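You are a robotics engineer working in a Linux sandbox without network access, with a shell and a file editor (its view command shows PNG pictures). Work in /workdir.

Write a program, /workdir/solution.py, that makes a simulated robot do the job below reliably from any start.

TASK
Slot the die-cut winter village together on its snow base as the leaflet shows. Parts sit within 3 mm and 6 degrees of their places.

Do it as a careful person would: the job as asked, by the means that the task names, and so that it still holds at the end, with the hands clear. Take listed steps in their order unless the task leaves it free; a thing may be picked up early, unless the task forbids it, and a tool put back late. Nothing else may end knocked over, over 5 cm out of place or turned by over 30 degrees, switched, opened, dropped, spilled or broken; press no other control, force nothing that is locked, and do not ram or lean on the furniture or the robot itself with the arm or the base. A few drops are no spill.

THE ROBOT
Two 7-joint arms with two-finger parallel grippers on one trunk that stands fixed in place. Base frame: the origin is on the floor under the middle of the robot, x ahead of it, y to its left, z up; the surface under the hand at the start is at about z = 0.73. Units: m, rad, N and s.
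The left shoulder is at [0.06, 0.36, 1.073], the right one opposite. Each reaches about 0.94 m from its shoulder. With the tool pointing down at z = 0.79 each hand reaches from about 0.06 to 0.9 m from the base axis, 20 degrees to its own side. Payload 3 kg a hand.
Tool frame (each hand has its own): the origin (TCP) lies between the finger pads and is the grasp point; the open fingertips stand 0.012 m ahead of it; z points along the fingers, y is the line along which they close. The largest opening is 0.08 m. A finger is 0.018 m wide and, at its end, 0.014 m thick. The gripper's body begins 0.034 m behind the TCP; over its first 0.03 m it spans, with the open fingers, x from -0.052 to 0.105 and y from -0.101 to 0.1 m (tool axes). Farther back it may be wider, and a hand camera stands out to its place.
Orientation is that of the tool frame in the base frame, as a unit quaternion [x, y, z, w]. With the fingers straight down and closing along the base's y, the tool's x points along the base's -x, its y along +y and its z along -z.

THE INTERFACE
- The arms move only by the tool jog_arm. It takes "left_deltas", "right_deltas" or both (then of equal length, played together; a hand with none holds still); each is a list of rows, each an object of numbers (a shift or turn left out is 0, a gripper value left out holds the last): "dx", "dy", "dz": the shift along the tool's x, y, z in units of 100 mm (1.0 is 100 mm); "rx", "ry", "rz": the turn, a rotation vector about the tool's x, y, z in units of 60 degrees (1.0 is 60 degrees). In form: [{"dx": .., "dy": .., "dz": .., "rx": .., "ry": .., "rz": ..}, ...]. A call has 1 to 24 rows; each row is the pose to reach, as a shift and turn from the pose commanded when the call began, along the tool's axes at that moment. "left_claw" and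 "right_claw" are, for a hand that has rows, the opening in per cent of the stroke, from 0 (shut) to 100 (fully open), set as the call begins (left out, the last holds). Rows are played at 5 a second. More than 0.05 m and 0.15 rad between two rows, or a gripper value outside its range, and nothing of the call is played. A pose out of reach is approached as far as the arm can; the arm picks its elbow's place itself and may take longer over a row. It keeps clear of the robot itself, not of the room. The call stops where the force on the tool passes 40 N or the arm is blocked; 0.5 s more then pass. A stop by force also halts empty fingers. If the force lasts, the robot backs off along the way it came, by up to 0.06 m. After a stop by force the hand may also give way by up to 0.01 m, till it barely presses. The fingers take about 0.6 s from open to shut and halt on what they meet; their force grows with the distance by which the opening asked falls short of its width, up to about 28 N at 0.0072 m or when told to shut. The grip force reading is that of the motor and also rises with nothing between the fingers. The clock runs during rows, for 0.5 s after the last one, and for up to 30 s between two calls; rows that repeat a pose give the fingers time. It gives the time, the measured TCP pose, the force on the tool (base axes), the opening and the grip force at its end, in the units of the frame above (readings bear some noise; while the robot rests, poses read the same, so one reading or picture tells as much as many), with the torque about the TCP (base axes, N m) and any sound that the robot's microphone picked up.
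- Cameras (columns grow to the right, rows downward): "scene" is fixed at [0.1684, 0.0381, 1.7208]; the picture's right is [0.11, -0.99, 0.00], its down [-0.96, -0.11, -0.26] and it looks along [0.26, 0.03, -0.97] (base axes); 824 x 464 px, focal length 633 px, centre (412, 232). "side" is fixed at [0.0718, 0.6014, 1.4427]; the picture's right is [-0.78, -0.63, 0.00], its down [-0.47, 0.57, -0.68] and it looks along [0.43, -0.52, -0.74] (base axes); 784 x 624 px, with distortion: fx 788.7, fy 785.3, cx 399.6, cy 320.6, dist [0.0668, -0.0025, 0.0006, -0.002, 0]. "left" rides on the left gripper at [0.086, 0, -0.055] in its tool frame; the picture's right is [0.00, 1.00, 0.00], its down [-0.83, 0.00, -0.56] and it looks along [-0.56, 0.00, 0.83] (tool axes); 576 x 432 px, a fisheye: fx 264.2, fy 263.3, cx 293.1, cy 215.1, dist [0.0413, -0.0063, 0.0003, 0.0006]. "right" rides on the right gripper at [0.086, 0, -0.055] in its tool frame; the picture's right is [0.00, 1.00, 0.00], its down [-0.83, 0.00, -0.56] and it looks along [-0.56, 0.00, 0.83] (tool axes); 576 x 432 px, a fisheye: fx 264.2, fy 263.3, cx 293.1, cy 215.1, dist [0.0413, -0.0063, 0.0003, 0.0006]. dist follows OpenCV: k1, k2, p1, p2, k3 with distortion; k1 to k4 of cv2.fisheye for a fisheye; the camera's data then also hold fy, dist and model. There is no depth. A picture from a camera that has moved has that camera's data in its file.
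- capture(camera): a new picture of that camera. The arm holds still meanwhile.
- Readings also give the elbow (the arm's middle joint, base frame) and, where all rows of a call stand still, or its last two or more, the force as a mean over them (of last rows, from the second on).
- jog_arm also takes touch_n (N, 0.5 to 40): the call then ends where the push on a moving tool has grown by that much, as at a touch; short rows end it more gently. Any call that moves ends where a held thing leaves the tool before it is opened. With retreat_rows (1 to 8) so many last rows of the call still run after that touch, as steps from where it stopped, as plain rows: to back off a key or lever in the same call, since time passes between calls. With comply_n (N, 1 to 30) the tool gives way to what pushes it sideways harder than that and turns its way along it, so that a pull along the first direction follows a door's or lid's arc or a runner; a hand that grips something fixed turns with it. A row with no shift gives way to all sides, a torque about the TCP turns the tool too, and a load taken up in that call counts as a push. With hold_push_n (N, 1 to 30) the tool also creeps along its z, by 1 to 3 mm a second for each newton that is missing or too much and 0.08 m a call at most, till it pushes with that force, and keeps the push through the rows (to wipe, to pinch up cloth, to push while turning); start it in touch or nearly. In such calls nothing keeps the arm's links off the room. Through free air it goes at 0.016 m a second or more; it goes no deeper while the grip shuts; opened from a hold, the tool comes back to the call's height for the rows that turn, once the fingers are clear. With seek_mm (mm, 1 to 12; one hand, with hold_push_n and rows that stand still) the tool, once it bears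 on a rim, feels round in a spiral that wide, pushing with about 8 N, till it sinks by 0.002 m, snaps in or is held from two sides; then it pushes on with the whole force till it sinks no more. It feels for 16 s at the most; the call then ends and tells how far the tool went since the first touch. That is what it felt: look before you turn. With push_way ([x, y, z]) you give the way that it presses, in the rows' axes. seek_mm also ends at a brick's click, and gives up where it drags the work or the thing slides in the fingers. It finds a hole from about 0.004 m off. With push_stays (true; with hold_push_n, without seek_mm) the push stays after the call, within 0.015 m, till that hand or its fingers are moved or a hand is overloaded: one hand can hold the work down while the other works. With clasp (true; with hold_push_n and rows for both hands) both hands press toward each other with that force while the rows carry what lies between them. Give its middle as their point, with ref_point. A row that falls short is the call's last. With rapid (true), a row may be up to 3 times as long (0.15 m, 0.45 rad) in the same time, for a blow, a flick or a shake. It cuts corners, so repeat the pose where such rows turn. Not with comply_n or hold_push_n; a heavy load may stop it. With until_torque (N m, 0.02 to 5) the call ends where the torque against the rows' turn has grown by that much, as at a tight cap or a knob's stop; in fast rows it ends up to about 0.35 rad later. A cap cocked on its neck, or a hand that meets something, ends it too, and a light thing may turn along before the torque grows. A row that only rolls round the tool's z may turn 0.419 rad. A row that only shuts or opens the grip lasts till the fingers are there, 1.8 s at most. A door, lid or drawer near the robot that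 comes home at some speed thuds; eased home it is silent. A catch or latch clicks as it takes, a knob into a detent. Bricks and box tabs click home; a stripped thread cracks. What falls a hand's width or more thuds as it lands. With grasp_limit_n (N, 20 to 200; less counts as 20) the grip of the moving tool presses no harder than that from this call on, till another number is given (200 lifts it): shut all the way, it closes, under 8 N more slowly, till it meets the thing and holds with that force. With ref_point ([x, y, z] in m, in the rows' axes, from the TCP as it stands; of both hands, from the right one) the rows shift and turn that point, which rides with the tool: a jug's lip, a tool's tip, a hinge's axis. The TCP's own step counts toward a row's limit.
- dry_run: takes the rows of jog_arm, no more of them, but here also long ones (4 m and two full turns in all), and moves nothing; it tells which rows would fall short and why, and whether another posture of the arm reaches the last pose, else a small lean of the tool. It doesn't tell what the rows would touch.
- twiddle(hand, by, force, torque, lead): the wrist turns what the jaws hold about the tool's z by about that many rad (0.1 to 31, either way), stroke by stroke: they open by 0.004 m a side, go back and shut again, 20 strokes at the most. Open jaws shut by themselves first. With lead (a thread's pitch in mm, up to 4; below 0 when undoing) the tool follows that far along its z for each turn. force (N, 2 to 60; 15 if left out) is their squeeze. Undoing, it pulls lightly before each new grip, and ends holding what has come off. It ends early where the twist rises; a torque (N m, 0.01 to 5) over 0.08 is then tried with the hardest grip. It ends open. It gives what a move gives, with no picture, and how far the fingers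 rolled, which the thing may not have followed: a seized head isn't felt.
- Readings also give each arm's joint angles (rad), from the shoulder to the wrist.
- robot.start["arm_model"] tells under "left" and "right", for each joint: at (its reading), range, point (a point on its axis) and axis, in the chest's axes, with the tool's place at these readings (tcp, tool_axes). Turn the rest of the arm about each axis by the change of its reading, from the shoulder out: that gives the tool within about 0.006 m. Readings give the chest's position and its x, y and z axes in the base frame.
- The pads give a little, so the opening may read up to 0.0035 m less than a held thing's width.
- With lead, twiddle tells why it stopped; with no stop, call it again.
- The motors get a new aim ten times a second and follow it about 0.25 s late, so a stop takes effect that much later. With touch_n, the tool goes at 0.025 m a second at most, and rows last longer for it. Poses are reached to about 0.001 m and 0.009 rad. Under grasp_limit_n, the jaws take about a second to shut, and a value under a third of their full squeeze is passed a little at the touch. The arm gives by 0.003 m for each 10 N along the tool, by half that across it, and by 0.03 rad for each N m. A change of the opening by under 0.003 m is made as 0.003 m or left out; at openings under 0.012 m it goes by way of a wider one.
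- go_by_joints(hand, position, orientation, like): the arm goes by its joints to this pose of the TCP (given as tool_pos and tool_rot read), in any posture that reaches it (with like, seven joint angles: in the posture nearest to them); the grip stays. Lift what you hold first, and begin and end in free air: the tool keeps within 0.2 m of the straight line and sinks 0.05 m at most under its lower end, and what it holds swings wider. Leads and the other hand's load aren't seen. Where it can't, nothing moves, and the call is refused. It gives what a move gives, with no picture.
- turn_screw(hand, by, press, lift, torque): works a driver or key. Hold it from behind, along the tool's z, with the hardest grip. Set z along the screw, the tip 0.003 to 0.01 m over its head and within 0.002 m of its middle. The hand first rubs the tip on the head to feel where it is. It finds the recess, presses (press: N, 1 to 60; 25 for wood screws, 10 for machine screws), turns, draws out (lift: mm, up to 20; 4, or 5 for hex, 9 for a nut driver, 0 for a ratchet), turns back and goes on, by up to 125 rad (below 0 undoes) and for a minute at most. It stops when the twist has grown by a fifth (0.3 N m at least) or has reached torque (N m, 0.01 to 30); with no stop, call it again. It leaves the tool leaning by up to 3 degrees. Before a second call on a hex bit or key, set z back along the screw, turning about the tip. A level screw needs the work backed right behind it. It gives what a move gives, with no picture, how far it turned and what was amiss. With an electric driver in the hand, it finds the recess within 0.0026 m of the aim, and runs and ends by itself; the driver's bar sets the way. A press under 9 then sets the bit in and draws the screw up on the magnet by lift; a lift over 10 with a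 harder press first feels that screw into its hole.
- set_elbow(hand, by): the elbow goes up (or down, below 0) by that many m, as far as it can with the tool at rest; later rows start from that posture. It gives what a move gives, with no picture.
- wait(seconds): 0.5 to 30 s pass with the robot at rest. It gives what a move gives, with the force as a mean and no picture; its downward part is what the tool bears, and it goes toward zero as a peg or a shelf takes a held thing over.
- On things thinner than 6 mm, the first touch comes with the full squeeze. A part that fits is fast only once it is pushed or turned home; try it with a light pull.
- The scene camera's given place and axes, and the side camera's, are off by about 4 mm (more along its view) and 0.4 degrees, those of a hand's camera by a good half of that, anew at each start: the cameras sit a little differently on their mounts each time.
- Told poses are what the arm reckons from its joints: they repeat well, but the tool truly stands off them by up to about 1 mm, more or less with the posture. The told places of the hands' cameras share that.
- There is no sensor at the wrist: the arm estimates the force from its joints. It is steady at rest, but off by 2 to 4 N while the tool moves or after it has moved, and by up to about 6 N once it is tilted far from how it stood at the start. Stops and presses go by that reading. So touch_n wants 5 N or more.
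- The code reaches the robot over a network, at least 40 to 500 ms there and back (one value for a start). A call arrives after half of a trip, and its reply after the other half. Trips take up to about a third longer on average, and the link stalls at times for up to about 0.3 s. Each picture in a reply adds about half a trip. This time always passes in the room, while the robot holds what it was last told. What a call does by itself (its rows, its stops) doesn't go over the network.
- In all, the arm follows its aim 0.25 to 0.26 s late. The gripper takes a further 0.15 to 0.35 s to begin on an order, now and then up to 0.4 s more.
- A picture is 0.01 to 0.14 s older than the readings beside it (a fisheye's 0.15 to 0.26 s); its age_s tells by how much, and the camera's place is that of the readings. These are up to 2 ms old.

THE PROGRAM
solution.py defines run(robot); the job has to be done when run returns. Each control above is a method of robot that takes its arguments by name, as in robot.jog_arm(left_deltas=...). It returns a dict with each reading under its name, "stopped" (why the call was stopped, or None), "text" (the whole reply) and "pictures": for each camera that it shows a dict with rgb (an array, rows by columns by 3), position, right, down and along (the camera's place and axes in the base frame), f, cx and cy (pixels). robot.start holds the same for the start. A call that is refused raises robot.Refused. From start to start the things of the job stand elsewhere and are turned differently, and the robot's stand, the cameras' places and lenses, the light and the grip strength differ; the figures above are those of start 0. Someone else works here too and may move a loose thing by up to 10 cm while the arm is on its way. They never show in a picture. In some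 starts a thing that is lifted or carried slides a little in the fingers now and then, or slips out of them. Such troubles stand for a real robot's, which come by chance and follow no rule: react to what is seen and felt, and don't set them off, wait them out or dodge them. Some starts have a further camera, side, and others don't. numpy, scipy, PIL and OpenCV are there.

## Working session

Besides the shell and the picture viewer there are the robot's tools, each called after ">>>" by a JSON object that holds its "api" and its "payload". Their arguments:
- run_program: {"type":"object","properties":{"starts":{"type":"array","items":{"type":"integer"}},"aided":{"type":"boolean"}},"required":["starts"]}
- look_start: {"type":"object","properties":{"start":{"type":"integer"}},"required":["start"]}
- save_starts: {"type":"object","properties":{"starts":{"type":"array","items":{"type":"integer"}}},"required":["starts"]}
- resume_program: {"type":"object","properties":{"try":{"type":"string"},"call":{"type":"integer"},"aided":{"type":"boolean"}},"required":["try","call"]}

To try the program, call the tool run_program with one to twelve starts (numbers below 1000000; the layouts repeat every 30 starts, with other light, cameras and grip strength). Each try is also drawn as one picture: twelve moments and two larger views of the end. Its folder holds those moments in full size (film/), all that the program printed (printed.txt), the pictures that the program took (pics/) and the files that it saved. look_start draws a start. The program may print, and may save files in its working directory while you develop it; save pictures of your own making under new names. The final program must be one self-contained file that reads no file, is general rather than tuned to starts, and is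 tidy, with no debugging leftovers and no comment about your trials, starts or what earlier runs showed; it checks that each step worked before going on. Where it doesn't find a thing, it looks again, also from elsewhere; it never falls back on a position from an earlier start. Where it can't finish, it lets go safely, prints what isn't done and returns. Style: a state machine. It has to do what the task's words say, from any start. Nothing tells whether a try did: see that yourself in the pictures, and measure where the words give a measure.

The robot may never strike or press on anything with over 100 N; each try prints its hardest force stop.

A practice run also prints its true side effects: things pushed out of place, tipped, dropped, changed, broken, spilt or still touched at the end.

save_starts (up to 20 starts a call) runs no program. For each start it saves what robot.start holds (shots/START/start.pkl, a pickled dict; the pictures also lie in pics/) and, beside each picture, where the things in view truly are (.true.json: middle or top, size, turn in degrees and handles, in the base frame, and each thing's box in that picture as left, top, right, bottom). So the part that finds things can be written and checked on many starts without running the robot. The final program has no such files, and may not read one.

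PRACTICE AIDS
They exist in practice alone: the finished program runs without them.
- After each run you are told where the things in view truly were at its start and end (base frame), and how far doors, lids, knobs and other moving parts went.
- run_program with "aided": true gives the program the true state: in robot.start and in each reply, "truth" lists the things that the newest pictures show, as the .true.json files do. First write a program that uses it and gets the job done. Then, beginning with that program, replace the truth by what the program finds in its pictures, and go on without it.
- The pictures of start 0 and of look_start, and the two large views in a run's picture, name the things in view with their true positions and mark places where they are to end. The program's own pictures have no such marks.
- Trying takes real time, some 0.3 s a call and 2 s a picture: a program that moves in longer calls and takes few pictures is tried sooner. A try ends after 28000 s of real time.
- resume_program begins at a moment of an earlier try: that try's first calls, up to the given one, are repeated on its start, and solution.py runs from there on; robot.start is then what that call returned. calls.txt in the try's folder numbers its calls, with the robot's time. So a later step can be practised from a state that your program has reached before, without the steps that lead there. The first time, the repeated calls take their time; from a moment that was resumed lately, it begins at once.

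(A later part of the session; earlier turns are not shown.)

```bash
cd /workdir && sed -n 296,330p src/j_job.py; cat src/a_head.py src/b_kit.py
```

```text
        grips = [(grip, [arm]) for arm in arms for grip in both_ways(self.usual_grip(arm))]
        rated = []
        for grip, able in grips + [(grip, arms) for grip in (*spare_grips(kind), *rough_grips(kind, pose))]:
            tool, shut = pose @ grip.hold, grip.span / 2 if grip.rough else grip.span
            lean = angle(tool.R[:, 2], -UP)
            gap = 7 if lean < 55 else 0
            for opening, points, graze in ((grip.opening, things, 2.5), (shut, things, 2.5), (grip.opening, own, 1),
                                           (grip.opening, floor, 0), (shut, floor, 0)):
                if gap > 0.8:
                    gap = min(gap, clearance(tool, opening, points) + graze)
            for arm in able if gap > 0.8 else ():
                repeats = sum(np.linalg.norm(tool.p - old.p) < 0.008 and angle(tool.R[:, 1], old.R[:, 1]) < 30
                              for old in self.failed)
                distance = arm.distance(arm.base(tool.p))
                if distance < 0.8:
                    flaws = lean / 15 + 20 * max(distance - 0.6, 0) + 4 * repeats
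                    rated.append((grip.merit + gap - flaws, arm, grip))
        return [option[1:] for option in sorted(rated, key=first, reverse=True)]

    def take_over_grip(self, giver, giving):
        """The grip in which the other hand can take the piece from one that holds it so, if there is any."""
        taker = self.other(giver)
        for taking in sorted(both_ways(self.usual_grip(taker)), key=partial(hands_apart, giving), reverse=True):
            if hands_apart(giving, taking) > 2:
                shown, holds = presentation(giver, giving, taking), (taking.hold, *hand_over_looks(giving, taking))
                if giver.reaches(shown @ giving.hold) and all(taker.reaches(shown @ hold) for hold in holds):
                    return taking
        return None

    def plan_pick_up(self):
        """How to take the fallen piece: (arm, grip, the state that follows).

        Best is the usual grip, next one from which the other hand can take the piece over. Failing both, any grip
        will do to move the piece to where there is more room.
        """
"""Slots the die-cut winter village together on its snow base, in the leaflet's order."""
import itertools
import math
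from collections import Counter
from contextlib import suppress
from dataclasses import dataclass, replace
from enum import Enum, auto
from functools import lru_cache, partial
from operator import itemgetter

import cv2
import numpy as np
from scipy.ndimage import gaussian_filter1d, maximum_filter
from scipy.optimize import least_squares
from scipy.spatial.transform import Rotation

MM = 0.001
UP = np.array([0.0, 0.0, 1.0])
LEVEL, ANY = (2, 3, 4), (0, 1, 2, 3, 4, 5)      # freedoms of a pose, see Pose.changed
first = itemgetter(0)


def turn(axis, degrees):
    return Rotation.from_euler(axis, degrees, degrees=True).as_matrix()


def rotation(vector):
    return Rotation.from_rotvec(vector).as_matrix()


def rotvec(matrix):
    return Rotation.from_matrix(matrix).as_rotvec()


def unit(vector):
    return np.asarray(vector) / np.linalg.norm(vector)


def angle(one, other):
    """The angle between two directions, in degrees."""
    return math.degrees(math.acos(np.clip(unit(one) @ unit(other), -1, 1)))


def grid(*axes):
    """All points with coordinates from the three axes, as rows."""
    return np.stack(np.meshgrid(*axes, indexing='ij'), -1).reshape(-1, 3)


class Pose:
    """A rigid placement: position p and rotation matrix R."""

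    def __init__(self, p=(0, 0, 0), R=np.eye(3)):
        self.p = np.array(p, float)
        self.R = np.array(R, float)

    def __matmul__(self, other):
        return Pose(self.p + self.R @ other.p, self.R @ other.R)

    def __call__(self, points):
        return np.asarray(points) @ self.R.T + self.p

    def inverse(self):
        return Pose(-self.R.T @ self.p, self.R.T)

    def shifted(self, by):
        return Pose(self.p + by, self.R)

    def raised(self, by):
        return Pose(self.p + UP * by, self.R)

    def at_height(self, z):
        return Pose([self.p[0], self.p[1], z], self.R)

    def changed(self, free, amounts, lever):
        """Turned about (0 to 2) and shifted along (3 to 5) the listed own axes, by millimetres at the lever's end."""
        change = np.zeros(6)
        change[list(free)] = amounts
        return self @ Pose(change[3:] * MM, rotation(change[:3] / lever))

    @property
    def yaw(self):
        return math.degrees(math.atan2(self.R[1, 0], self.R[0, 0]))


def flat_pose(x, y, z, yaw):
    return Pose([x, y, z], turn('z', yaw))


HALF_TURN = flat_pose(0, 0, 0, 180)


def facing(pose, way):
    """The pose or its half turn, whichever has its y axis toward `way`: a piece is the same both ways round."""
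    return pose if pose.R[:, 1] @ way >= 0 else pose @ HALF_TURN


# ---------------------------------------------------------------- the kit, in millimetres
# The base's frame has x toward the backdrop, y to the left and its origin on the middle of its top.
# A piece's frame has x across the board, y along it and its origin on the middle of its standing edge.

BASE_SIZE = (130, 280)
SQUARE = 36.2
COTTAGES = {'red': (4, 48), 'blue': (4, -48)}
BOARD, SLOT = 3.0, 3.15
TAB_DEPTH = 8.5
RACK = 19.0         # a rack's width
RACK_DROP = 2.2     # from the base's top down to a rack's top
MAT_DROP = 10.3     # from the base's top down to the mat

MAT, SNOW, NEUTRAL = (120, 140, 140), (235, 235, 240), (160, 160, 145)
RED, BLUE, GREEN, TEAL = (175, 45, 40), (45, 105, 175), (28, 85, 40), (35, 140, 125)
WHITE, GLASS, DOOR, GOLD = (210, 215, 215), (200, 175, 80), (65, 48, 30), (195, 165, 40)
NIGHT, MOON, HAT, BRICK = (54, 44, 108), (220, 218, 165), (22, 24, 28), (130, 62, 48)


def on_base(point):
    """Whether a point in the base's frame lies over the base or its corner blocks."""
    return bool((np.abs(point[:2]) < (np.array(BASE_SIZE) / 2 + 20) * MM).all())


def box(half, bottom, top, at=0.0):
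    return [(at - half, bottom), (at + half, bottom), (at + half, top), (at - half, top)]


def oval(half, height, middle):
    t = np.linspace(0, 2 * np.pi, 48, endpoint=False)
    return np.stack([half * np.cos(t), middle + height * np.sin(t)], 1)


def mirrored(right_half):
    return [*right_half, *[(-u, h) for u, h in right_half[::-1]]]


def wave(half, middle, swing, period, phase=1):
    u = np.linspace(-half, half, 101)
    return np.stack([u, middle + phase * swing * np.cos(2 * np.pi * u / period)], 1)


def garland(middle, swing, period):
    line = wave(22, middle, swing, period)
    return np.concatenate([line + (0, 1.2), line[::-1] - (0, 1.2)]), WHITE


def window(at, half, bottom, top):
    return [(box(half, bottom, top, at), WHITE), (box(half - 1, bottom + 1, top - 1, at), GLASS)]


@dataclass(eq=False)
class Kind:
    """A kind of piece: its outline, its ground colour and the shapes printed on both its faces."""
    name: str
    outline: list
    colour: tuple
    print: list
    tabs: tuple = ()        # offset along the piece and length of each tab

    def __post_init__(self):
        self.half, self.height = np.max(self.outline, 0)
        self.middle = UP * self.height / 2 * MM
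        self.sunk = 0.0 if self.tabs else TAB_DEPTH     # how far its standing edge lies under the top of its rack


def gable(name, colour):
    doors = [(box(7, 0, 21.4), WHITE), (box(5.6, 0, 19.3), DOOR)]
    windows = window(0, 5, 30.4, 41.6) + window(15.5, 4.2, 10.4, 22.8) + window(-15.5, 4.2, 10.4, 22.8)
    return Kind(name, mirrored([(24, 0), (24, 34), (0, 56)]), colour, doors + windows, ((0, 24),))


def side(name, colour):
    windows = window(9.6, 5.6, 9.6, 23.8) + window(-9.6, 5.6, 9.6, 23.8)
    return Kind(name, box(20.5, 0, 32), colour, windows, ((0, 24),))


FIR_TIERS = [(22, 0), (12, 20), (17.5, 20), (7.5, 40), (13, 40)]
BACKDROP = Kind('backdrop', [(75, 0), *oval(75, 46, 46)[:25], (-75, 0)], NIGHT,
                [(oval(10.1, 10.1, 73.7), MOON), ([*wave(75, 20.7, 6.5, 87), (75, 0), (-75, 0)], WHITE)],
                ((45, 20), (-45, 20)))
SNOWMAN = Kind('snowman', mirrored([(8, 0), (12, 5), (13, 11), (12, 17), (6.5, 22.5), (9, 28), (9, 33), (7, 37.5),
                                    (9, 38), (9, 39.5), (6, 39.5), (6, 47.5)]), WHITE,
               [(box(9, 37.7, 48), HAT), (box(7, 21.2, 24.4), RED), (box(1, 32, 33.6, 3), HAT),
                (box(1, 32, 33.6, -3), HAT), *[(box(0.8, h - 0.8, h + 0.8), HAT) for h in (6.6, 11.6, 16.6)]],
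               ((0, 13),))
SIDES = {'red': side('red side', RED), 'blue': side('blue side', BLUE)}
GABLES = {'red': gable('red gable', RED), 'blue': gable('blue gable', BLUE)}
FORKED = Kind('forked fir half', mirrored([*FIR_TIERS, (5.5, 56), (3, 56), (1.6, 53), (1.6, 29)]), GREEN,
              [garland(2.8, 0.7, 7.3), garland(22.8, 0.7, 7.6), garland(42.4, 0.7, 11.3)], ((0, 18.1),))
STARRED = Kind('starred fir half', mirrored([(1.6, 29), (1.6, 0), *FIR_TIERS, (2.7, 65.3), (5.7, 71), (0, 78)]), TEAL,
               [garland(2.5, 1, 8.5), garland(22.1, 1, 8.5), garland(42.1, 1, 8.3), (box(6, 65.3, 78), GOLD)])
ROOF = Kind('roof', box(29, 0, 41.5), WHITE, [])
BOARDS = (BACKDROP, SNOWMAN, *SIDES.values(), *GABLES.values(), FORKED, STARRED)

ROOF_SPAN, RIDGE, CHIMNEY = 29.2, 27.7, 8.0
CHIMNEY_MIDDLE = UP * (RIDGE + ROOF.height) / 2 * MM
PANEL = Kind('roof panel', box(ROOF.half, 0, math.hypot(ROOF_SPAN, RIDGE)), WHITE, [])
PANELS = [Pose(UP * RIDGE * MM, turn('z', yaw) @ turn('y', angle(UP, (ROOF_SPAN, 0, -RIDGE)))) for yaw in (0, 180)]
ROOF_SEAT = 30.0    # height of a seated roof's eaves over the base


@dataclass(eq=False)
class Place:
    """Where a piece belongs on the base, and how the hand holds it so as to clear what stands there by then."""
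    kind: Kind
    x: float
    y: float
    grip: float                 # the TCP's height on the piece
    crosswise: bool = False
    z: float = 0.0
    aside: float = 0.0          # the TCP's offset along the piece, toward the hand's camera
    lean: float = 0.0           # the hand's lean in degrees, away from the base's middle
    detour: float = 0.0         # offset in x while the piece sinks past its neighbours' ends
    opening: float = 12.0       # of the fingers, to let go

    @property
    def pose(self):
        return flat_pose(self.x * MM, self.y * MM, self.z * MM, 90 if self.crosswise else 0)

    @property
    def entry(self):
        """The height over its seat at which the piece, coming down, is first beside another one or over its slot."""
        return FORKED.height if self.kind is STARRED else 24 if self.kind is ROOF else 34 if self.detour else 12

    @property
    def guided(self):
        """The height over its seat below which the piece finds the rest of its way when it is let go."""
        return 24 if self.kind is STARRED else 14 if self.kind is ROOF else TAB_DEPTH - 3

    def camera_side(self, arm_side):
        """Along y, the side on which the hand's camera rides: the arm's own, but outward next to the backdrop."""
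        return np.sign(self.y) if self.x > 20 and self.y else arm_side

    def __str__(self):
        return f'{self.kind.name} at ({self.x:g}, {self.y:g})'


FIRS = ((26, 112), (26, -112), (-34, 108))
PLACES = [
    Place(BACKDROP, 53, 0, 86),
    Place(SNOWMAN, -38, -106, 45),
    *[Place(SIDES[colour], x, y + math.copysign(22.5, y * out), 30, crosswise=True, aside=9)
      for colour, (x, y) in COTTAGES.items() for out in (1, -1)],
    *[Place(GABLES[colour], x + 22.5, y, 59, lean=20, detour=2, opening=7)
      for colour, (x, y) in COTTAGES.items()],
    *[Place(GABLES[colour], x - 22.5, y, 58, lean=9, detour=-2) for colour, (x, y) in COTTAGES.items()],
    *[Place(ROOF, x, y, 42.5, crosswise=True, z=ROOF_SEAT) for x, y in COTTAGES.values()],
    *[Place(FORKED, x, y, 52) for x, y in FIRS],
    *[Place(STARRED, x, y, 72, crosswise=True) for x, y in FIRS],
]
```

```bash
cd /workdir && cat src/h_arm.py src/i_grips.py
```

```text
# ---------------------------------------------------------------- the arms

DOWN = turn('y', 180)
FINGERTIP = 12 * MM
STROKE, LOOSE = 80.0, 7.0      # openings: the widest, and one that only just frees a board
EYE = np.array([0.086, 0.0, -0.055])
WRIST, WRIST_OFFSET, FOLDED = 0.207, 0.088, 0.222     # wrist over the TCP, off its axis, and nearest to the shoulder
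TOUCH = 8.0
TRAVEL = 0.21                  # over the base, for moves by the joints


class Trouble(Exception):
    """A move was refused or ran into something that it should not have met."""


def eye_pose(eye, way):
    """The tool's pose, fingers down, that has the camera at `eye` and on the side `way` of the fingers."""
    turned = turn('z', math.degrees(math.atan2(-way[1], -way[0]))) @ DOWN
    return Pose(eye - turned @ EYE, turned)


class Arm:
    """One arm with its gripper and hand camera. It keeps its own estimate of the base, as its camera sees it."""

    def __init__(self, robot, name):
        self.robot, self.name = robot, name
        self.side = 1 if name == 'left' else -1
        model, chest = robot.start['arm_model'][name], np.array(robot.start['chest position'])
        self.model_angles, self.limits = np.array(model['at']), np.array(model['range'])
        self.pivots, self.axes = np.array(model['point']) + chest, np.array(model['axis'])
        self.model_tool = Pose(np.array(model['tcp']) + chest, np.array(model['tool_axes']).T)
        self.mount, self.bleed = Pose(), None
        self.base = None
        self.read(robot.start)
        self.aim = self.pose

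    def read(self, reply):
        self.pose = Pose(reply[f'{self.name}_tool_pos'], Rotation.from_quat(reply[f'{self.name}_tool_rot']).as_matrix())
        self.width = reply[f'{self.name}_width'] / MM
        self.stopped = reply['stopped']
        self.fell_short = 'out of reach' in reply['text']

    def distance(self, point):
        """The level distance of a point from the shoulder."""
        return float(np.linalg.norm((point - self.pivots[0])[:2]))

    def reachable(self, pose):
        """The pose, moved away from the shoulder where the elbow could not fold far enough for it."""
        x, y, z = pose([0, 0, -WRIST]) - self.pivots[0]
        least = WRIST_OFFSET + math.sqrt(max(FOLDED ** 2 - z ** 2, 0))
        return pose.shifted(np.array([x, y, 0]) * max(least / math.hypot(x, y) - 1, 0))

    def posture(self, goal):
        """Joint angles for a pose of the tool, and by how much they miss it (1 is 0.1 m or 19 degrees).

        The arm stays in an upright plane, which keeps the elbow off the walls.
        """
        def errors(angles):
            chain = Pose()
            for pivot, spin in zip(self.pivots, rotation(self.axes * (angles - self.model_angles)[:, None])):
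                chain = chain @ Pose(pivot - spin @ pivot, spin)
            tool = chain @ self.model_tool
            return np.concatenate([(tool.p - goal.p) * 10, rotvec(tool.R.T @ goal.R) * 3, angles[2:3]])

        heading = math.atan2(*(goal.p - self.pivots[0])[1::-1])
        roll = math.remainder(math.radians(Pose(R=goal.R @ DOWN).yaw) - heading, math.tau)
        low, high = self.limits.T
        seed = np.clip([-self.side * heading, 0, 0, 2.2, 0, 0.9, self.side * roll], low + 0.1, high - 0.1)
        fit = least_squares(errors, seed, bounds=(low + 0.03, high - 0.03), max_nfev=40)
        return fit.x, np.abs(fit.fun[:6]).max()

    def reaches(self, pose):
        return np.linalg.norm(self.reachable(pose).p - pose.p) < MM and self.posture(pose)[1] < 0.02

    def swing(self, goal):
        """Goes to a pose high in free air by the joints, which also puts the elbow back in its place."""
        goal = self.reachable(goal)
        angles, miss = self.posture(goal)
        if miss > 0.2:
            raise Trouble(f'the {self.name} arm would have to stick its elbow out')
        try:
            self.read(self.robot.go_by_joints(hand=self.name, position=goal.p.tolist(),
                                              orientation=Rotation.from_matrix(goal.R).as_quat().tolist(),
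                                              like=angles.tolist()))
        except self.robot.Refused:
            self.move(goal)
            return
        self.aim = self.pose if self.stopped else goal
        if self.stopped:
            raise Trouble(self.stopped)

    def play(self, poses, opening=None, **options):
        """Plays poses as rows; returns whether all of them were played."""
        if opening is not None:
            options[f'{self.name}_claw'] = 100 * min(opening / STROKE, 1)
        for row in range(0, len(poses), 24):
            batch = poses[row:row + 24]
            steps = [self.aim.inverse() @ pose for pose in batch]
            rows = [dict(zip(('dx', 'dy', 'dz', 'rx', 'ry', 'rz'),
                             map(float, [*step.p * 10, *rotvec(step.R) * 3 / math.pi]))) for step in steps]
            try:
                self.read(self.robot.jog_arm(**{f'{self.name}_deltas': rows}, **options))
            except self.robot.Refused as refusal:
                raise Trouble(str(refusal)) from refusal
            if self.stopped or self.fell_short:
                self.aim = self.pose
                return False
            self.aim = batch[-1]
        return True

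    def path(self, goals, pace):
        poses, start = [], self.aim
        for goal in goals:
            spin = rotvec(start.R.T @ goal.R)
            count = math.ceil(max(np.linalg.norm(goal.p - start.p) / pace, np.linalg.norm(spin) / 0.13, 1))
            poses += [Pose(start.p + (goal.p - start.p) * k / count, start.R @ rotation(spin * k / count))
                      for k in range(1, count + 1)]
            start = goal
        return poses

    def move(self, *goals, pace=0.03, opening=None):
        """Goes in straight lines through free air."""
        poses = [self.reachable(pose) for pose in self.path(goals, pace)]
        self.play(poses + poses[-1:], opening)
        if self.stopped or np.linalg.norm(self.pose.p - poses[-1].p) > 6 * MM:
            raise Trouble(self.stopped or f'the {self.name} hand fell short of its goal')

    def feel(self, *goals, pace=2 * MM):
        """Creeps along straight lines; returns whether the tool met something on the way."""
        self.play(self.path(goals, pace), touch_n=TOUCH)
        return bool(self.stopped)

    def wiggle(self, middle):
        """Circles in a small spiral round a pose."""
        turns = zip(np.linspace(0.6, 1.8, 16) * MM, np.arange(16) * math.pi / 4)
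        self.play([middle.shifted([r * math.cos(t), r * math.sin(t), 0]) for r, t in turns] + [middle])

    def grip(self, opening):
        self.play([self.aim] * 5, opening)

    def rise_to(self, z):
        if self.aim.p[2] < z:
            self.move(self.aim.at_height(z))

    def go_over(self, goal, loaded=False):
        """Rises clear of everything and swings to just over a pose."""
        height = self.base.p[2] + TRAVEL + 0.02 * loaded
        self.rise_to(height)
        self.swing(goal.at_height(max(height, goal.p[2])))

    def park(self):
        if self.base is not None:
            _, y, z = self.base.p
            goal = eye_pose(np.array([0.57, y + self.side * 0.54, z + 0.42]), (0, self.side))
            if np.linalg.norm(self.aim.p - goal.p) > 0.02:
                self.go_over(goal)

    def withdraw(self, opening):
        """Opens, backs away from the other hand and parks."""
        self.grip(opening)
        back = self.aim @ Pose([0, 0, -0.05])
        self.move(back, pace=0.012)
        self.move(back.shifted([0, self.side * 0.12, 0]))
        self.park()

    def take(self, pose, grip):
        """Comes down over the piece at a pose and shuts the fingers on it; returns the grip as it came out."""
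        goal = pose @ grip.hold
        over = goal @ Pose([0, 0, -0.025])
        above = self.reachable(over)
        self.move(above.at_height(max(self.aim.p[2], above.p[2])), above.raised(0.008), above,
                  opening=grip.opening + 2 * np.linalg.norm(above.p - over.p) / MM)
        if self.feel(goal, pace=2.5 * MM) and np.linalg.norm(self.pose.p - goal.p) > 4.5 * MM:
            raise Trouble('the fingers met something on their way to the piece')
        self.play([self.aim.at_height(max(self.aim.p[2], self.pose.p[2]))] * 5, opening=0)
        span = self.width + 1 if grip.rough else grip.span
        if not self.holds(span):
            raise Trouble('the piece is not between the fingers')
        return replace(grip, span=span, hold=grip.hold @ Pose(goal.inverse()(self.pose.p) * (1, 0, 1)))

    def holds(self, span):
        return max(span - 5, 1.0) < self.width < span + 1.5

    def look(self):
        return Picture(self.robot.capture(camera=self.name)['pictures'][self.name], self.mount)

    def boxes(self):
        """Boxes round the two fingers and the gripper's body."""
        inner, outer = self.width / 2 - 2, self.width / 2 + 27
        return [(self.pose, (-12, inner, -40), (12, outer, 14)), (self.pose, (-12, -outer, -40), (12, -inner, 14)),
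                (self.pose, (-60, -105, -120), (34, 105, -31))]



# ---------------------------------------------------------------- ways to take a piece

@dataclass(eq=False)
class Grip:
    """The tool's pose in a piece's frame, the span between the fingers, their opening before, and how good it is."""
    hold: Pose
    span: float = BOARD
    opening: float = 20.0
    merit: float = 0.0
    usual: bool = False     # whether the piece can be slotted in like this
    rough: bool = False     # whether the piece will shift as the fingers shut, so that its hold is not known


def both_ways(grip):
    return grip, replace(grip, hold=HALF_TURN @ grip.hold)


def camera_ahead(grip):
    """The same grip, told so that the hand's camera lies toward the piece's y axis."""
    return max(both_ways(grip), key=lambda way: way.hold.R[1, 0])


def pivoted(grip, degrees):
    """The hold after the piece has turned between the fingertips."""
    return grip.hold @ Pose([0, 0, FINGERTIP], turn('y', degrees)) @ Pose([0, 0, -FINGERTIP])


@lru_cache(maxsize=256)
def hand_shape(opening):
    """Low and high corners of boxes round the hand, in millimetres. They run far back, so they cover its approach."""
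    inner = opening / 2
    finger = [(-9, 9, inner, inner + 15.3, 12), (-10, 10, inner, inner + 21, -3), (-11, 11, inner, inner + 27, -13)]
    parts = [*finger, *[(x0, x1, -y1, -y0, z) for x0, x1, y0, y1, z in finger],
             (-31, 31, -100, 100, -34), (-52, 0, -14, 14, -42), (0, 105, -26, 26, -40), (-60, 60, -60, 60, -115)]
    return np.array([((x0, y0, -250), (x1, y1, z)) for x0, x1, y0, y1, z in parts]).swapaxes(0, 1)


@lru_cache(maxsize=None)
def hand_cloud(opening):
    """Points over the front part of the hand."""
    return np.concatenate([grid(np.linspace(low[0], high[0], 9), np.linspace(low[1], high[1], 15),
                                high[2] - np.array([0, 5, 10, 20, 35, 50, 70]))
                           for low, high in zip(*hand_shape(opening))]) * MM


def clearance(tool, opening, points):
    """The gap between the hand and the nearest of some points, in millimetres."""
    local = (tool.R.T @ (points - tool.p).T) / MM
    x, y, z = local
    local = local.compress((z < -14) | ((z < 32) & (np.abs(x) < 31) & (np.abs(y) < opening / 2 + 47)), axis=1)
    low, high = hand_shape(opening)[..., None]
    return np.maximum(low - local, local - high).max(1).min(initial=20)


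def face_grips(kind):
    """Grips on a board's two faces, from all round its outline."""
    points = cloud(kind)
    for lean, offset in itertools.product(range(0, 360, 15), (0, -0.5, 0.5)):
        frame = Pose(R=turn('x', lean)) @ Pose(np.array([0, offset * kind.half, 0]) * MM)
        frame = frame.shifted(kind.middle)
        local = frame.inverse()(points * MM) / MM
        band = local[np.abs(local[:, 1]) < 9, 2]
        if len(band) and (band > band.max() - 13).sum() > 30:
            for yaw, opening in itertools.product((90, -90), (20, 11)):
                yield Grip(frame @ Pose(UP * (band.max() - 1) * MM, turn('z', yaw) @ DOWN), BOARD, opening, 4 + opening / 10)


def edge_grips(kind):
    """Pinches with the fingertips on two opposite edges of a board, the hand over the face that its x axis leaves."""
    points = cloud(kind, 1)
    along, up = np.eye(3)[1:]
    spans = [((0, 0, h), along, 2 * points[np.abs(points[:, 2] - h) < 1.2, 1].max(), 0)
             for h in np.arange(1, kind.height - 12, 5)]
    spans += [((0, at, -5), along, length, -1.5) for at, length in kind.tabs]
    spans += [((0, 0, (kind.height - TAB_DEPTH) / 2), up, kind.height + TAB_DEPTH, -1)]
    leans = [(0, 0), (0, -6), (0, 6), *[(sign * lean, sign * 8) for lean in (12, 24, 36, 48, 60) for sign in (1, -1)]]
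    for (middle, axis, span, merit), (lean, shift), way, depth in itertools.product(spans, leans, (1, -1), (2, 4.5, 8)):
        square = np.array([np.cross(axis * way, (-1, 0, 0)), axis * way, (-1, 0, 0)]).T
        hold = Pose((np.array(middle) - (depth, 0, 0)) * MM, square @ turn('y', lean)) @ Pose([shift * MM, 0, -FINGERTIP])
        if span < STROKE - 10 and clearance(hold, span + 1, points * MM) > 0:
            yield Grip(hold, span, span + 9, merit + math.sqrt(depth) - abs(lean) / 20 - abs(shift) / 12)


@lru_cache(maxsize=None)
def spare_grips(kind):
    if kind is ROOF:
        return [replace(grip, hold=panel @ grip.hold) for panel in PANELS for grip in face_grips(PANEL)]
    return [*face_grips(kind), *edge_grips(kind)]


def rough_grips(kind, pose):
    """Grips from above across whatever part of a piece comes between the fingers, with the hand turned any way."""
    points = pose(cloud(kind) * MM)
    ways = itertools.product(range(0, 360, 15), range(-36, 37, 12), (0, -9, 9, -18, 18), (12, 5))
    for yaw, lean, aside, bite in ways:
        frame = Pose(pose(kind.middle), turn('z', yaw) @ DOWN @ turn('y', lean)) @ Pose([aside * MM, 0, 0])
        local = frame.inverse()(points) / MM
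        band = local[np.abs(local[:, 0]) < 10]
        if len(band) > 20:
            depth = min(band[:, 2].max() + 2, band[:, 2].min() + bite)
            across = band[band[:, 2] < depth + 2, 1]
            tips = frame @ Pose(np.array([0, (across.min() + across.max()) / 2, depth]) * MM)
            span, merit = np.ptp(across), bite / 4 - 9 - abs(aside) / 6 - np.ptp(across) / 30
            if span < STROKE - 10:
                yield Grip(pose.inverse() @ tips @ Pose([0, 0, -FINGERTIP]), span, span + 9, merit, rough=True)


def hand_over_looks(giving, taking):
    """The poses, in the piece's frame, from which the taking hand looks at the face that the giving one leaves free."""
    free, way = math.copysign(1, giving.hold.R[0, 2]), math.copysign(1, taking.hold.R[1, 0])
    return [eye_pose(np.array([free * x, way * y, z]), (0, way)) for x, y, z in ((0.13, 0.02, 0.14), (0.08, 0.06, 0.18))]


def hands_apart(giving, taking):
    """The least gap between the two hands during a hand-over."""
    opening = round(giving.span + 9)
    return min(min(clearance(giving.hold, opening, hold(hand_cloud(taking.opening))),
                   clearance(hold, taking.opening, giving.hold(hand_cloud(opening))))
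               for hold in (taking.hold, *hand_over_looks(giving, taking)))


def presentation(giver, giving, taking):
    """The pose in which to show a piece: both hands on it come from above, the giving one leaning to its own side."""
    one, other = -giving.hold.R[:, 2], -taking.hold.R[:, 2]
    lateral = unit(one - other) * giver.side
    up = one + other if angle(one, other) < 170 else taking.hold.R[:, 0]
    up = unit(up - (up @ lateral) * lateral)
    turned = np.array([np.cross(lateral, up), lateral, up])
    x, y, z = giver.base.p
    return Pose([max(x - 0.11, 0.44), y / 2, z + TRAVEL] - turned @ giving.hold.p, turned)
```

```bash
cd /workdir && cat src/c_picture.py src/d_base.py src/e_pieces.py
```

```text
# ---------------------------------------------------------------- pictures

def opponent(rgb):
    """Brightness and two colour axes in which a colour cast or a shadow is only an offset."""
    r, g, b = np.moveaxis(np.log(np.asarray(rgb, np.float32) + 25), -1, 0)
    return np.stack([(r + g + b) / 3, r - g, b - (r + g) / 2], -1)


class Picture:
    """A camera picture with its lens model and its place in the robot's frame."""

    def __init__(self, data, mount=Pose()):
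        axes = np.array([data['right'], data['down'], data['along']], float).T
        u, _, vt = np.linalg.svd(axes)
        self.told = Pose(data['position'], u @ vt)
        self.pose = self.told @ mount
        self.focal = np.array([data['f'], data.get('fy', data['f'])])
        self.centre = np.array([data['cx'], data['cy']])
        self.dist = np.array(data.get('dist', np.zeros(5)), float)
        self.fisheye = data.get('model') == 'fisheye'
        self.rgb = np.asarray(data['rgb'], np.float32)
        self.colour = opponent(self.rgb)
        self.smooth = cv2.GaussianBlur(self.colour, (0, 0), 1.2)

    def project(self, points, pose=None):
        pose = pose or self.pose
        x, y, z = np.moveaxis((np.asarray(points) - pose.p) @ pose.R, -1, 0)
        k = self.dist
        if self.fisheye:
            r = np.hypot(x, y) + 1e-9
            t = np.minimum(np.arctan2(r, z), 1.5)
            t2 = t * t
            gain = t * (1 + t2 * (k[0] + t2 * (k[1] + t2 * (k[2] + t2 * k[3])))) / r
            a, b = x * gain, y * gain
        else:
            x, y = x / np.maximum(z, 1e-3), y / np.maximum(z, 1e-3)
            r2 = np.minimum(x * x + y * y, 1.5)
            gain = 1 + r2 * (k[0] + r2 * (k[1] + r2 * k[4]))
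            a = x * gain + 2 * k[2] * x * y + k[3] * (r2 + 2 * x * x)
            b = y * gain + 2 * k[3] * x * y + k[2] * (r2 + 2 * y * y)
        return np.stack([a, b], -1) * self.focal + self.centre

    def shows(self, uv):
        """Whether pixels lie inside the frame and the lens's image circle."""
        rows, columns = self.rgb.shape[:2]
        inside = (uv[..., 0] > 2) & (uv[..., 0] < columns - 3) & (uv[..., 1] > 2) & (uv[..., 1] < rows - 3)
        if self.fisheye:
            inside &= np.linalg.norm((uv - self.centre) / self.focal, axis=-1) < 1.08
        return inside

    @staticmethod
    def sample(image, uv):
        """Bilinear values of an image at any array of pixels."""
        flat = np.asarray(uv, np.float32).reshape(-1, 2)
        count = len(flat)
        padded = np.zeros((-(-count // 512) * 512, 2), np.float32)
        padded[:count] = flat
        values = cv2.remap(image, padded.reshape(-1, 512, 2), None, cv2.INTER_LINEAR, borderMode=cv2.BORDER_REPLICATE)
        return values.reshape(len(padded), -1)[:count].reshape(uv.shape[:-1] + image.shape[2:])

    def plan_view(self, origin, xs, ys, blur=0.0):
        """The colours on a level grid about a pose, as an array [x, y, channel], and where they are seen."""
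        uv = self.project(origin(grid(xs, ys, [0.0]))).reshape(len(xs), len(ys), 2)
        image = cv2.GaussianBlur(self.colour, (0, 0), blur) if blur else self.colour
        return self.sample(image, uv), self.shows(uv)


# ---------------------------------------------------------------- finding the base

def search_base(picture, height):
    """The best match of the base's print anywhere in front of the robot: (score, pose)."""
    step = 2 * MM
    drawing = np.full((75, 150, 3), MAT, np.float32)
    drawing[5:70, 5:145] = SNOW
    for (x, y), colour in zip(COTTAGES.values(), (RED, BLUE)):
        i, j = round(37.5 + x / 2), round(75 + y / 2)
        drawing[i - 9:i + 9, j - 9:j + 9] = colour
    template = cv2.GaussianBlur(opponent(drawing), (0, 0), 1)
    xs, ys = np.arange(-0.36, 0.36, step), np.arange(-0.5, 0.5, step)
    best = (-1.0, None)
    for yaw in range(-20, 21, 4):
        origin = flat_pose(0.55, 0, height, yaw)
        view, seen = picture.plan_view(origin, xs, ys)
        if seen.sum() < template.size / 3:
            continue
        view[~seen] = view[seen].mean(0)
        view += np.random.default_rng(0).normal(0, 0.01, view.shape).astype(np.float32)
        _, score, _, (j, i) = cv2.minMaxLoc(cv2.matchTemplate(view, template, cv2.TM_CCOEFF_NORMED))
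        if score > best[0]:
            best = (score, origin @ Pose([xs[i] + 37 * step, ys[j] + 74.5 * step, 0]))
    return best


def base_edges(filled=()):
    """The edges of the base, its squares and its open slots, as `match_edges` takes them."""
    boxes = [(p.x + at, p.y, tab + 0.4, SLOT, 1, 2) if p.crosswise else (p.x, p.y + at, SLOT, tab + 0.4, 1, 2)
             for p in PLACES if p not in filled for at, tab in p.kind.tabs]
    boxes += [(x, y, SQUARE, SQUARE, 1, 2) for x, y in COTTAGES.values()]
    boxes += [(0, 0, *BASE_SIZE, -1, 24)]
    edges = []
    for x, y, depth, width, sign, corner in boxes:
        for normal, reach, length in (((1, 0), depth, width), ((-1, 0), depth, width),
                                      ((0, 1), width, depth), ((0, -1), width, depth)):
            normal = np.array([*normal, 0.0])
            edges += edge([x, y, 0] + normal * reach / 2, np.cross(UP, normal) * length / 2, normal * sign, corner)
    return np.array(edges)


def edge(middle, half, white, corner, pitch=2.2):
    """Samples of a straight edge short of its corners: each a point, the edge's way and the way to its white side."""
    length = np.linalg.norm(half)
    reach = max(length - corner, 0)
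    return [np.array([middle + half / length * along, half / length, unit(white)]) * MM
            for along in np.linspace(-reach, reach, int(2 * reach / pitch) + 1)]


@dataclass
class EdgeMatch:
    """Samples of edges with the pixels at which a picture shows them."""
    edges: np.ndarray
    pixels: np.ndarray
    normals: np.ndarray

    def errors(self, picture, pose, camera=None):
        return ((picture.project(pose(self.edges[:, 0]), camera) - self.pixels) * self.normals).sum(1)


def match_edges(picture, pose, edges, reach):
    """Finds the strongest rise in whiteness within `reach` pixels of each sample of an edge."""
    points, ways, whites = edges.transpose(1, 0, 2)
    uv = picture.project(pose(points))
    along = picture.project(pose(points + ways)) - uv
    across = np.stack([along[:, 1], -along[:, 0]], 1) / (np.linalg.norm(along, axis=1, keepdims=True) + 1e-9)
    per_mm = ((picture.project(pose(points + whites)) - uv) * across).sum(1)
    across *= np.sign(per_mm)[:, None]
    steps = np.arange(-reach - 2, reach + 2.01, 0.25)
    white = picture.rgb.min(2)
    profile = picture.sample(white, uv[:, None] + across[:, None] * steps[:, None])
    rise = gaussian_filter1d(profile, 2.5, axis=1, order=1) * 4
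    k = rise[:, 8:-8].argmax(1) + 8
    before, peak, after = (rise[np.arange(len(k)), k + d] for d in (-1, 0, 1))
    offset = steps[k] + 0.125 * (before - after) / np.minimum(before - 2 * peak + after, -1e-6)
    good = ((peak > 0.06 * profile.max(1) + 1) & (peak >= before) & (peak >= after)
            & (np.abs(per_mm) > 0.4) & picture.shows(uv))
    return EdgeMatch(edges[good], (uv + across * offset[:, None])[good], across[good])


def fit_edges(views, pose, free, reaches, bleed=None):
    """Fits a thing to pairs of a picture and the edges in its view: (pose, the edges found in each picture).

    `bleed` is how many pixels an edge appears off toward its white side; it is fitted too where it isn't given.
    """
    for reach in reaches:
        matches = [match_edges(picture, pose, edges, reach) for picture, edges in views]

        def errors(x):
            moved = pose.changed(free, x[1:], 100)
            offset = x[0] if bleed is None else bleed
            return [match.errors(picture, moved) + offset for (picture, _), match in zip(views, matches)]

        fit = least_squares(lambda x: np.concatenate([*errors(x), x[:1], x[1:] * 0.02]), np.zeros(len(free) + 1),
                            loss='cauchy', f_scale=reach / 6)
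        inliers = [np.abs(error) < 0.7 for error in errors(fit.x)]
        pose = pose.changed(free, fit.x[1:], 100)
    return pose, [EdgeMatch(m.edges[keep], m.pixels[keep], m.normals[keep]) for m, keep in zip(matches, inliers)]


def calibrate(views, base, top):
    """The camera's offset from its told place, the base and the edges' bleed, from views at several turns of the hand.

    Turning the hand shows all but the camera's height, which follows from the base's felt height `top`.
    """
    def unpack(x):
        return Pose(x[3:6] * MM, rotation(x[:3] * MM)), base @ Pose(x[9:12] * MM, rotation(x[6:9] * MM))

    def errors(x):
        mount, pose = unpack(x)
        misfit = [match.errors(picture, pose, picture.told @ mount) + x[12] for picture, match in views]
        return np.concatenate(misfit + [x[:6] * 0.02, [(pose.p[2] - top) / MM * 3] * 10])

    start = least_squares(errors, np.zeros(13))
    fit = least_squares(errors, start.x, loss='cauchy', f_scale=0.4)
    return (*unpack(fit.x), fit.x[12])


# ---------------------------------------------------------------- finding the pieces

@lru_cache(maxsize=None)
def template(kind, step):
    """A piece's face on a grid [along, up]: the two axes, the colours and each colour channel's weight.

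    A band round the outline counts with its hue only, since the brightness of what lies behind is unknown.
    A white piece has no such band, and the little colour that it has counts for more.
    """
    fine, band = 4, 3
    reach = math.ceil((kind.half + band) / step) * step
    us, hs = np.arange(-reach, reach + step / 2, step), np.arange(1, kind.height + band, step)
    size = (int(2 * reach * fine) + 1, int((kind.height + band) * fine) + 1)

    def fill(image, polygon, colour):
        corners = (np.array(polygon, float) + (reach, 0))[:, ::-1] * fine * 16
        return cv2.fillPoly(image, [np.round(corners).astype(np.int32)], colour, shift=4)

    inside = fill(np.zeros(size, np.uint8), kind.outline, 1)
    drawing = np.full((*size, 3), kind.colour, np.float32)
    for polygon, colour in kind.print:
        fill(drawing, polygon, colour)
    drawing[inside == 0] = NEUTRAL
    colours = opponent(cv2.GaussianBlur(drawing, (0, 0), fine * max(0.6, 0.55 * step)))
    core = cv2.distanceTransform(inside, cv2.DIST_L2, 3) > fine * 0.8
    near = cv2.distanceTransform(1 - inside, cv2.DIST_L2, 3) < fine * band
    channels = [0.12 * core, 2 * core, 0.3 * core] if kind.colour == WHITE else [core, near, near]
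    weights = np.stack(channels, -1).astype(np.float32)
    at = np.ix_(np.round((us + reach) * fine).astype(int), np.round(hs * fine).astype(int))
    return us, hs, colours[at], weights[at]


def standardised(colours, weights):
    """Weighted colours less their mean, scaled to length one: the dot product of two is their correlation."""
    axes = tuple(range(colours.ndim - 1))
    mean = (colours * weights).sum(axes) / (weights.sum(axes) + 1e-9)
    values = (colours - mean) * np.sqrt(weights)
    return values / (np.linalg.norm(values) + 1e-9)


def search_racks(picture, base, kinds):
    """Pieces that stand upright and parallel to the base's long side: a list of (score, kind, pose)."""
    step = 2
    rack = base.raised(-RACK_DROP * MM)
    eye = rack.inverse()(picture.pose.p)
    xs = np.arange(-0.26, 0.18, 1.5 * MM)
    xs = xs[np.abs(xs - eye[0]) > 0.22 * eye[2]]
    ys = eye[1] + np.arange(-0.26, 0.26, step * MM)
    levels = [picture.plan_view(rack.raised(h * MM), xs, ys, blur=0.8) for h in range(1, 96, step)]
    volume = np.stack([view for view, _ in levels], 2)
    seen = np.stack([shown for _, shown in levels], 2)
    found = []
    for kind in kinds:
        _, _, colours, weights = template(kind, step)
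        skip = round(kind.sunk / step)
        colours, weights = colours[:, skip:], weights[:, skip:]
        width, rows = weights.shape[:2]
        count = len(ys) - width + 1
        part = volume[:, :, :rows]

        def correlate(values, kernel):
            products = values.reshape(len(xs) * len(ys), -1) @ kernel.reshape(width, -1).T
            products = products.reshape(len(xs), len(ys), width)
            return sum(products[:, k:k + count, k] for k in range(width))

        spread = correlate(part * part, weights)
        for channel in range(3):
            spread -= correlate(part[..., channel], weights[..., channel]) ** 2 / weights[..., channel].sum()
        score = correlate(part, standardised(colours, weights) * np.sqrt(weights))
        score /= np.sqrt(np.maximum(spread, 0) + 0.004 * weights.sum())
        shown = seen[:, :, :rows].all(2)
        score *= shown[:, :count] & shown[:, width - 1:]
        for i, j in np.argwhere((score > 0.45) & (score == maximum_filter(score, (15, 15)))):
            across = xs[i] + np.sign(xs[i] - eye[0]) * BOARD / 2 * MM
            found.append((float(score[i, j]), kind, rack @ Pose([across, ys[j + width // 2], -kind.sunk * MM])))
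    return found


def bounds(kind, pose):
    """A box round a piece: its pose and two corners."""
    depth = ROOF_SPAN + 2 if kind is ROOF else BOARD / 2 + 0.5
    top = RIDGE if kind is ROOF else kind.height
    return pose, (-depth, -kind.half - 1, 0), (depth, kind.half + 1, top + 1)


def hidden(points, eye, boxes):
    """Which points cannot be seen from `eye` because one of the boxes stands in the way."""
    blocked = np.zeros(len(points), bool)
    for pose, low, high in boxes:
        start = pose.inverse()(eye) / MM
        ray = pose.inverse()(points) / MM - start + 1e-9
        a, b = (low - start) / ray, (high - start) / ray
        enter, leave = np.minimum(a, b).max(1), np.maximum(a, b).min(1)
        blocked |= (enter < leave) & (enter < 1) & (leave > 0)
    return blocked


def fit_piece(views, kind, pose, free, above=0.0):
    """Aligns a piece's print with pairs of a picture and the boxes in its view: (score, pose, share of it seen)."""
    def moved(pose, x):
        return (pose @ Pose(pivot)).changed(free, x, max(kind.half, kind.height)) @ Pose(-pivot)

    pivot = kind.middle if free == ANY else np.zeros(3)
    score, shares = 0.0, [0.0]
    for step in (2, 1):
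        us, hs, colours, weights = template(kind, step)
        colours, weights = colours.reshape(-1, 3), weights.reshape(-1, 3)
        faces, goals, shares = [], [], [0.0]
        for picture, boxes in views:
            toward = unit(pose.inverse()(picture.pose.p) - kind.middle)[0]
            points = grid([np.sign(toward) * BOARD / 2], us, hs) * MM
            wanted = (weights[:, 1] > 0) & (points[:, 2] > above * MM)
            use = wanted & picture.shows(picture.project(pose(points))) & ~hidden(pose(points), picture.pose.p, boxes)
            if use.sum() > 0.15 * wanted.sum() and abs(toward) > 0.17:
                shares.append(use.sum() / wanted.sum())
                worth = shares[-1] * abs(toward)
                faces.append((picture, picture.smooth if step > 1 else picture.colour, points[use], weights[use], worth))
                goals.append(standardised(colours[use], weights[use]).ravel() * worth)
        if not faces:
            return 0.0, pose, 0.0
        goal = unit(np.concatenate(goals))

        def look(pose):
            return unit(np.concatenate([standardised(picture.sample(image, picture.project(pose(points))), weights)
                                        * worth for picture, image, points, weights, worth in faces]).ravel() + 1e-12)

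        for _ in range(12):
            now = look(pose)
            slopes = np.stack([(look(moved(pose, d)) - look(moved(pose, -d))) / (0.6 * step)
                               for d in np.eye(len(free)) * 0.3 * step], 1)
            normal = slopes.T @ slopes + 1e-5 * np.eye(len(free))
            x = np.linalg.solve(normal, slopes.T @ (goal / max(now @ goal, 0.5) - now))
            pose = moved(pose, x / max(1, np.abs(x).max() / step))
            if np.abs(x).max() < 0.02:
                break
        score = float(look(pose) @ goal)
    return score, pose, max(shares)
```

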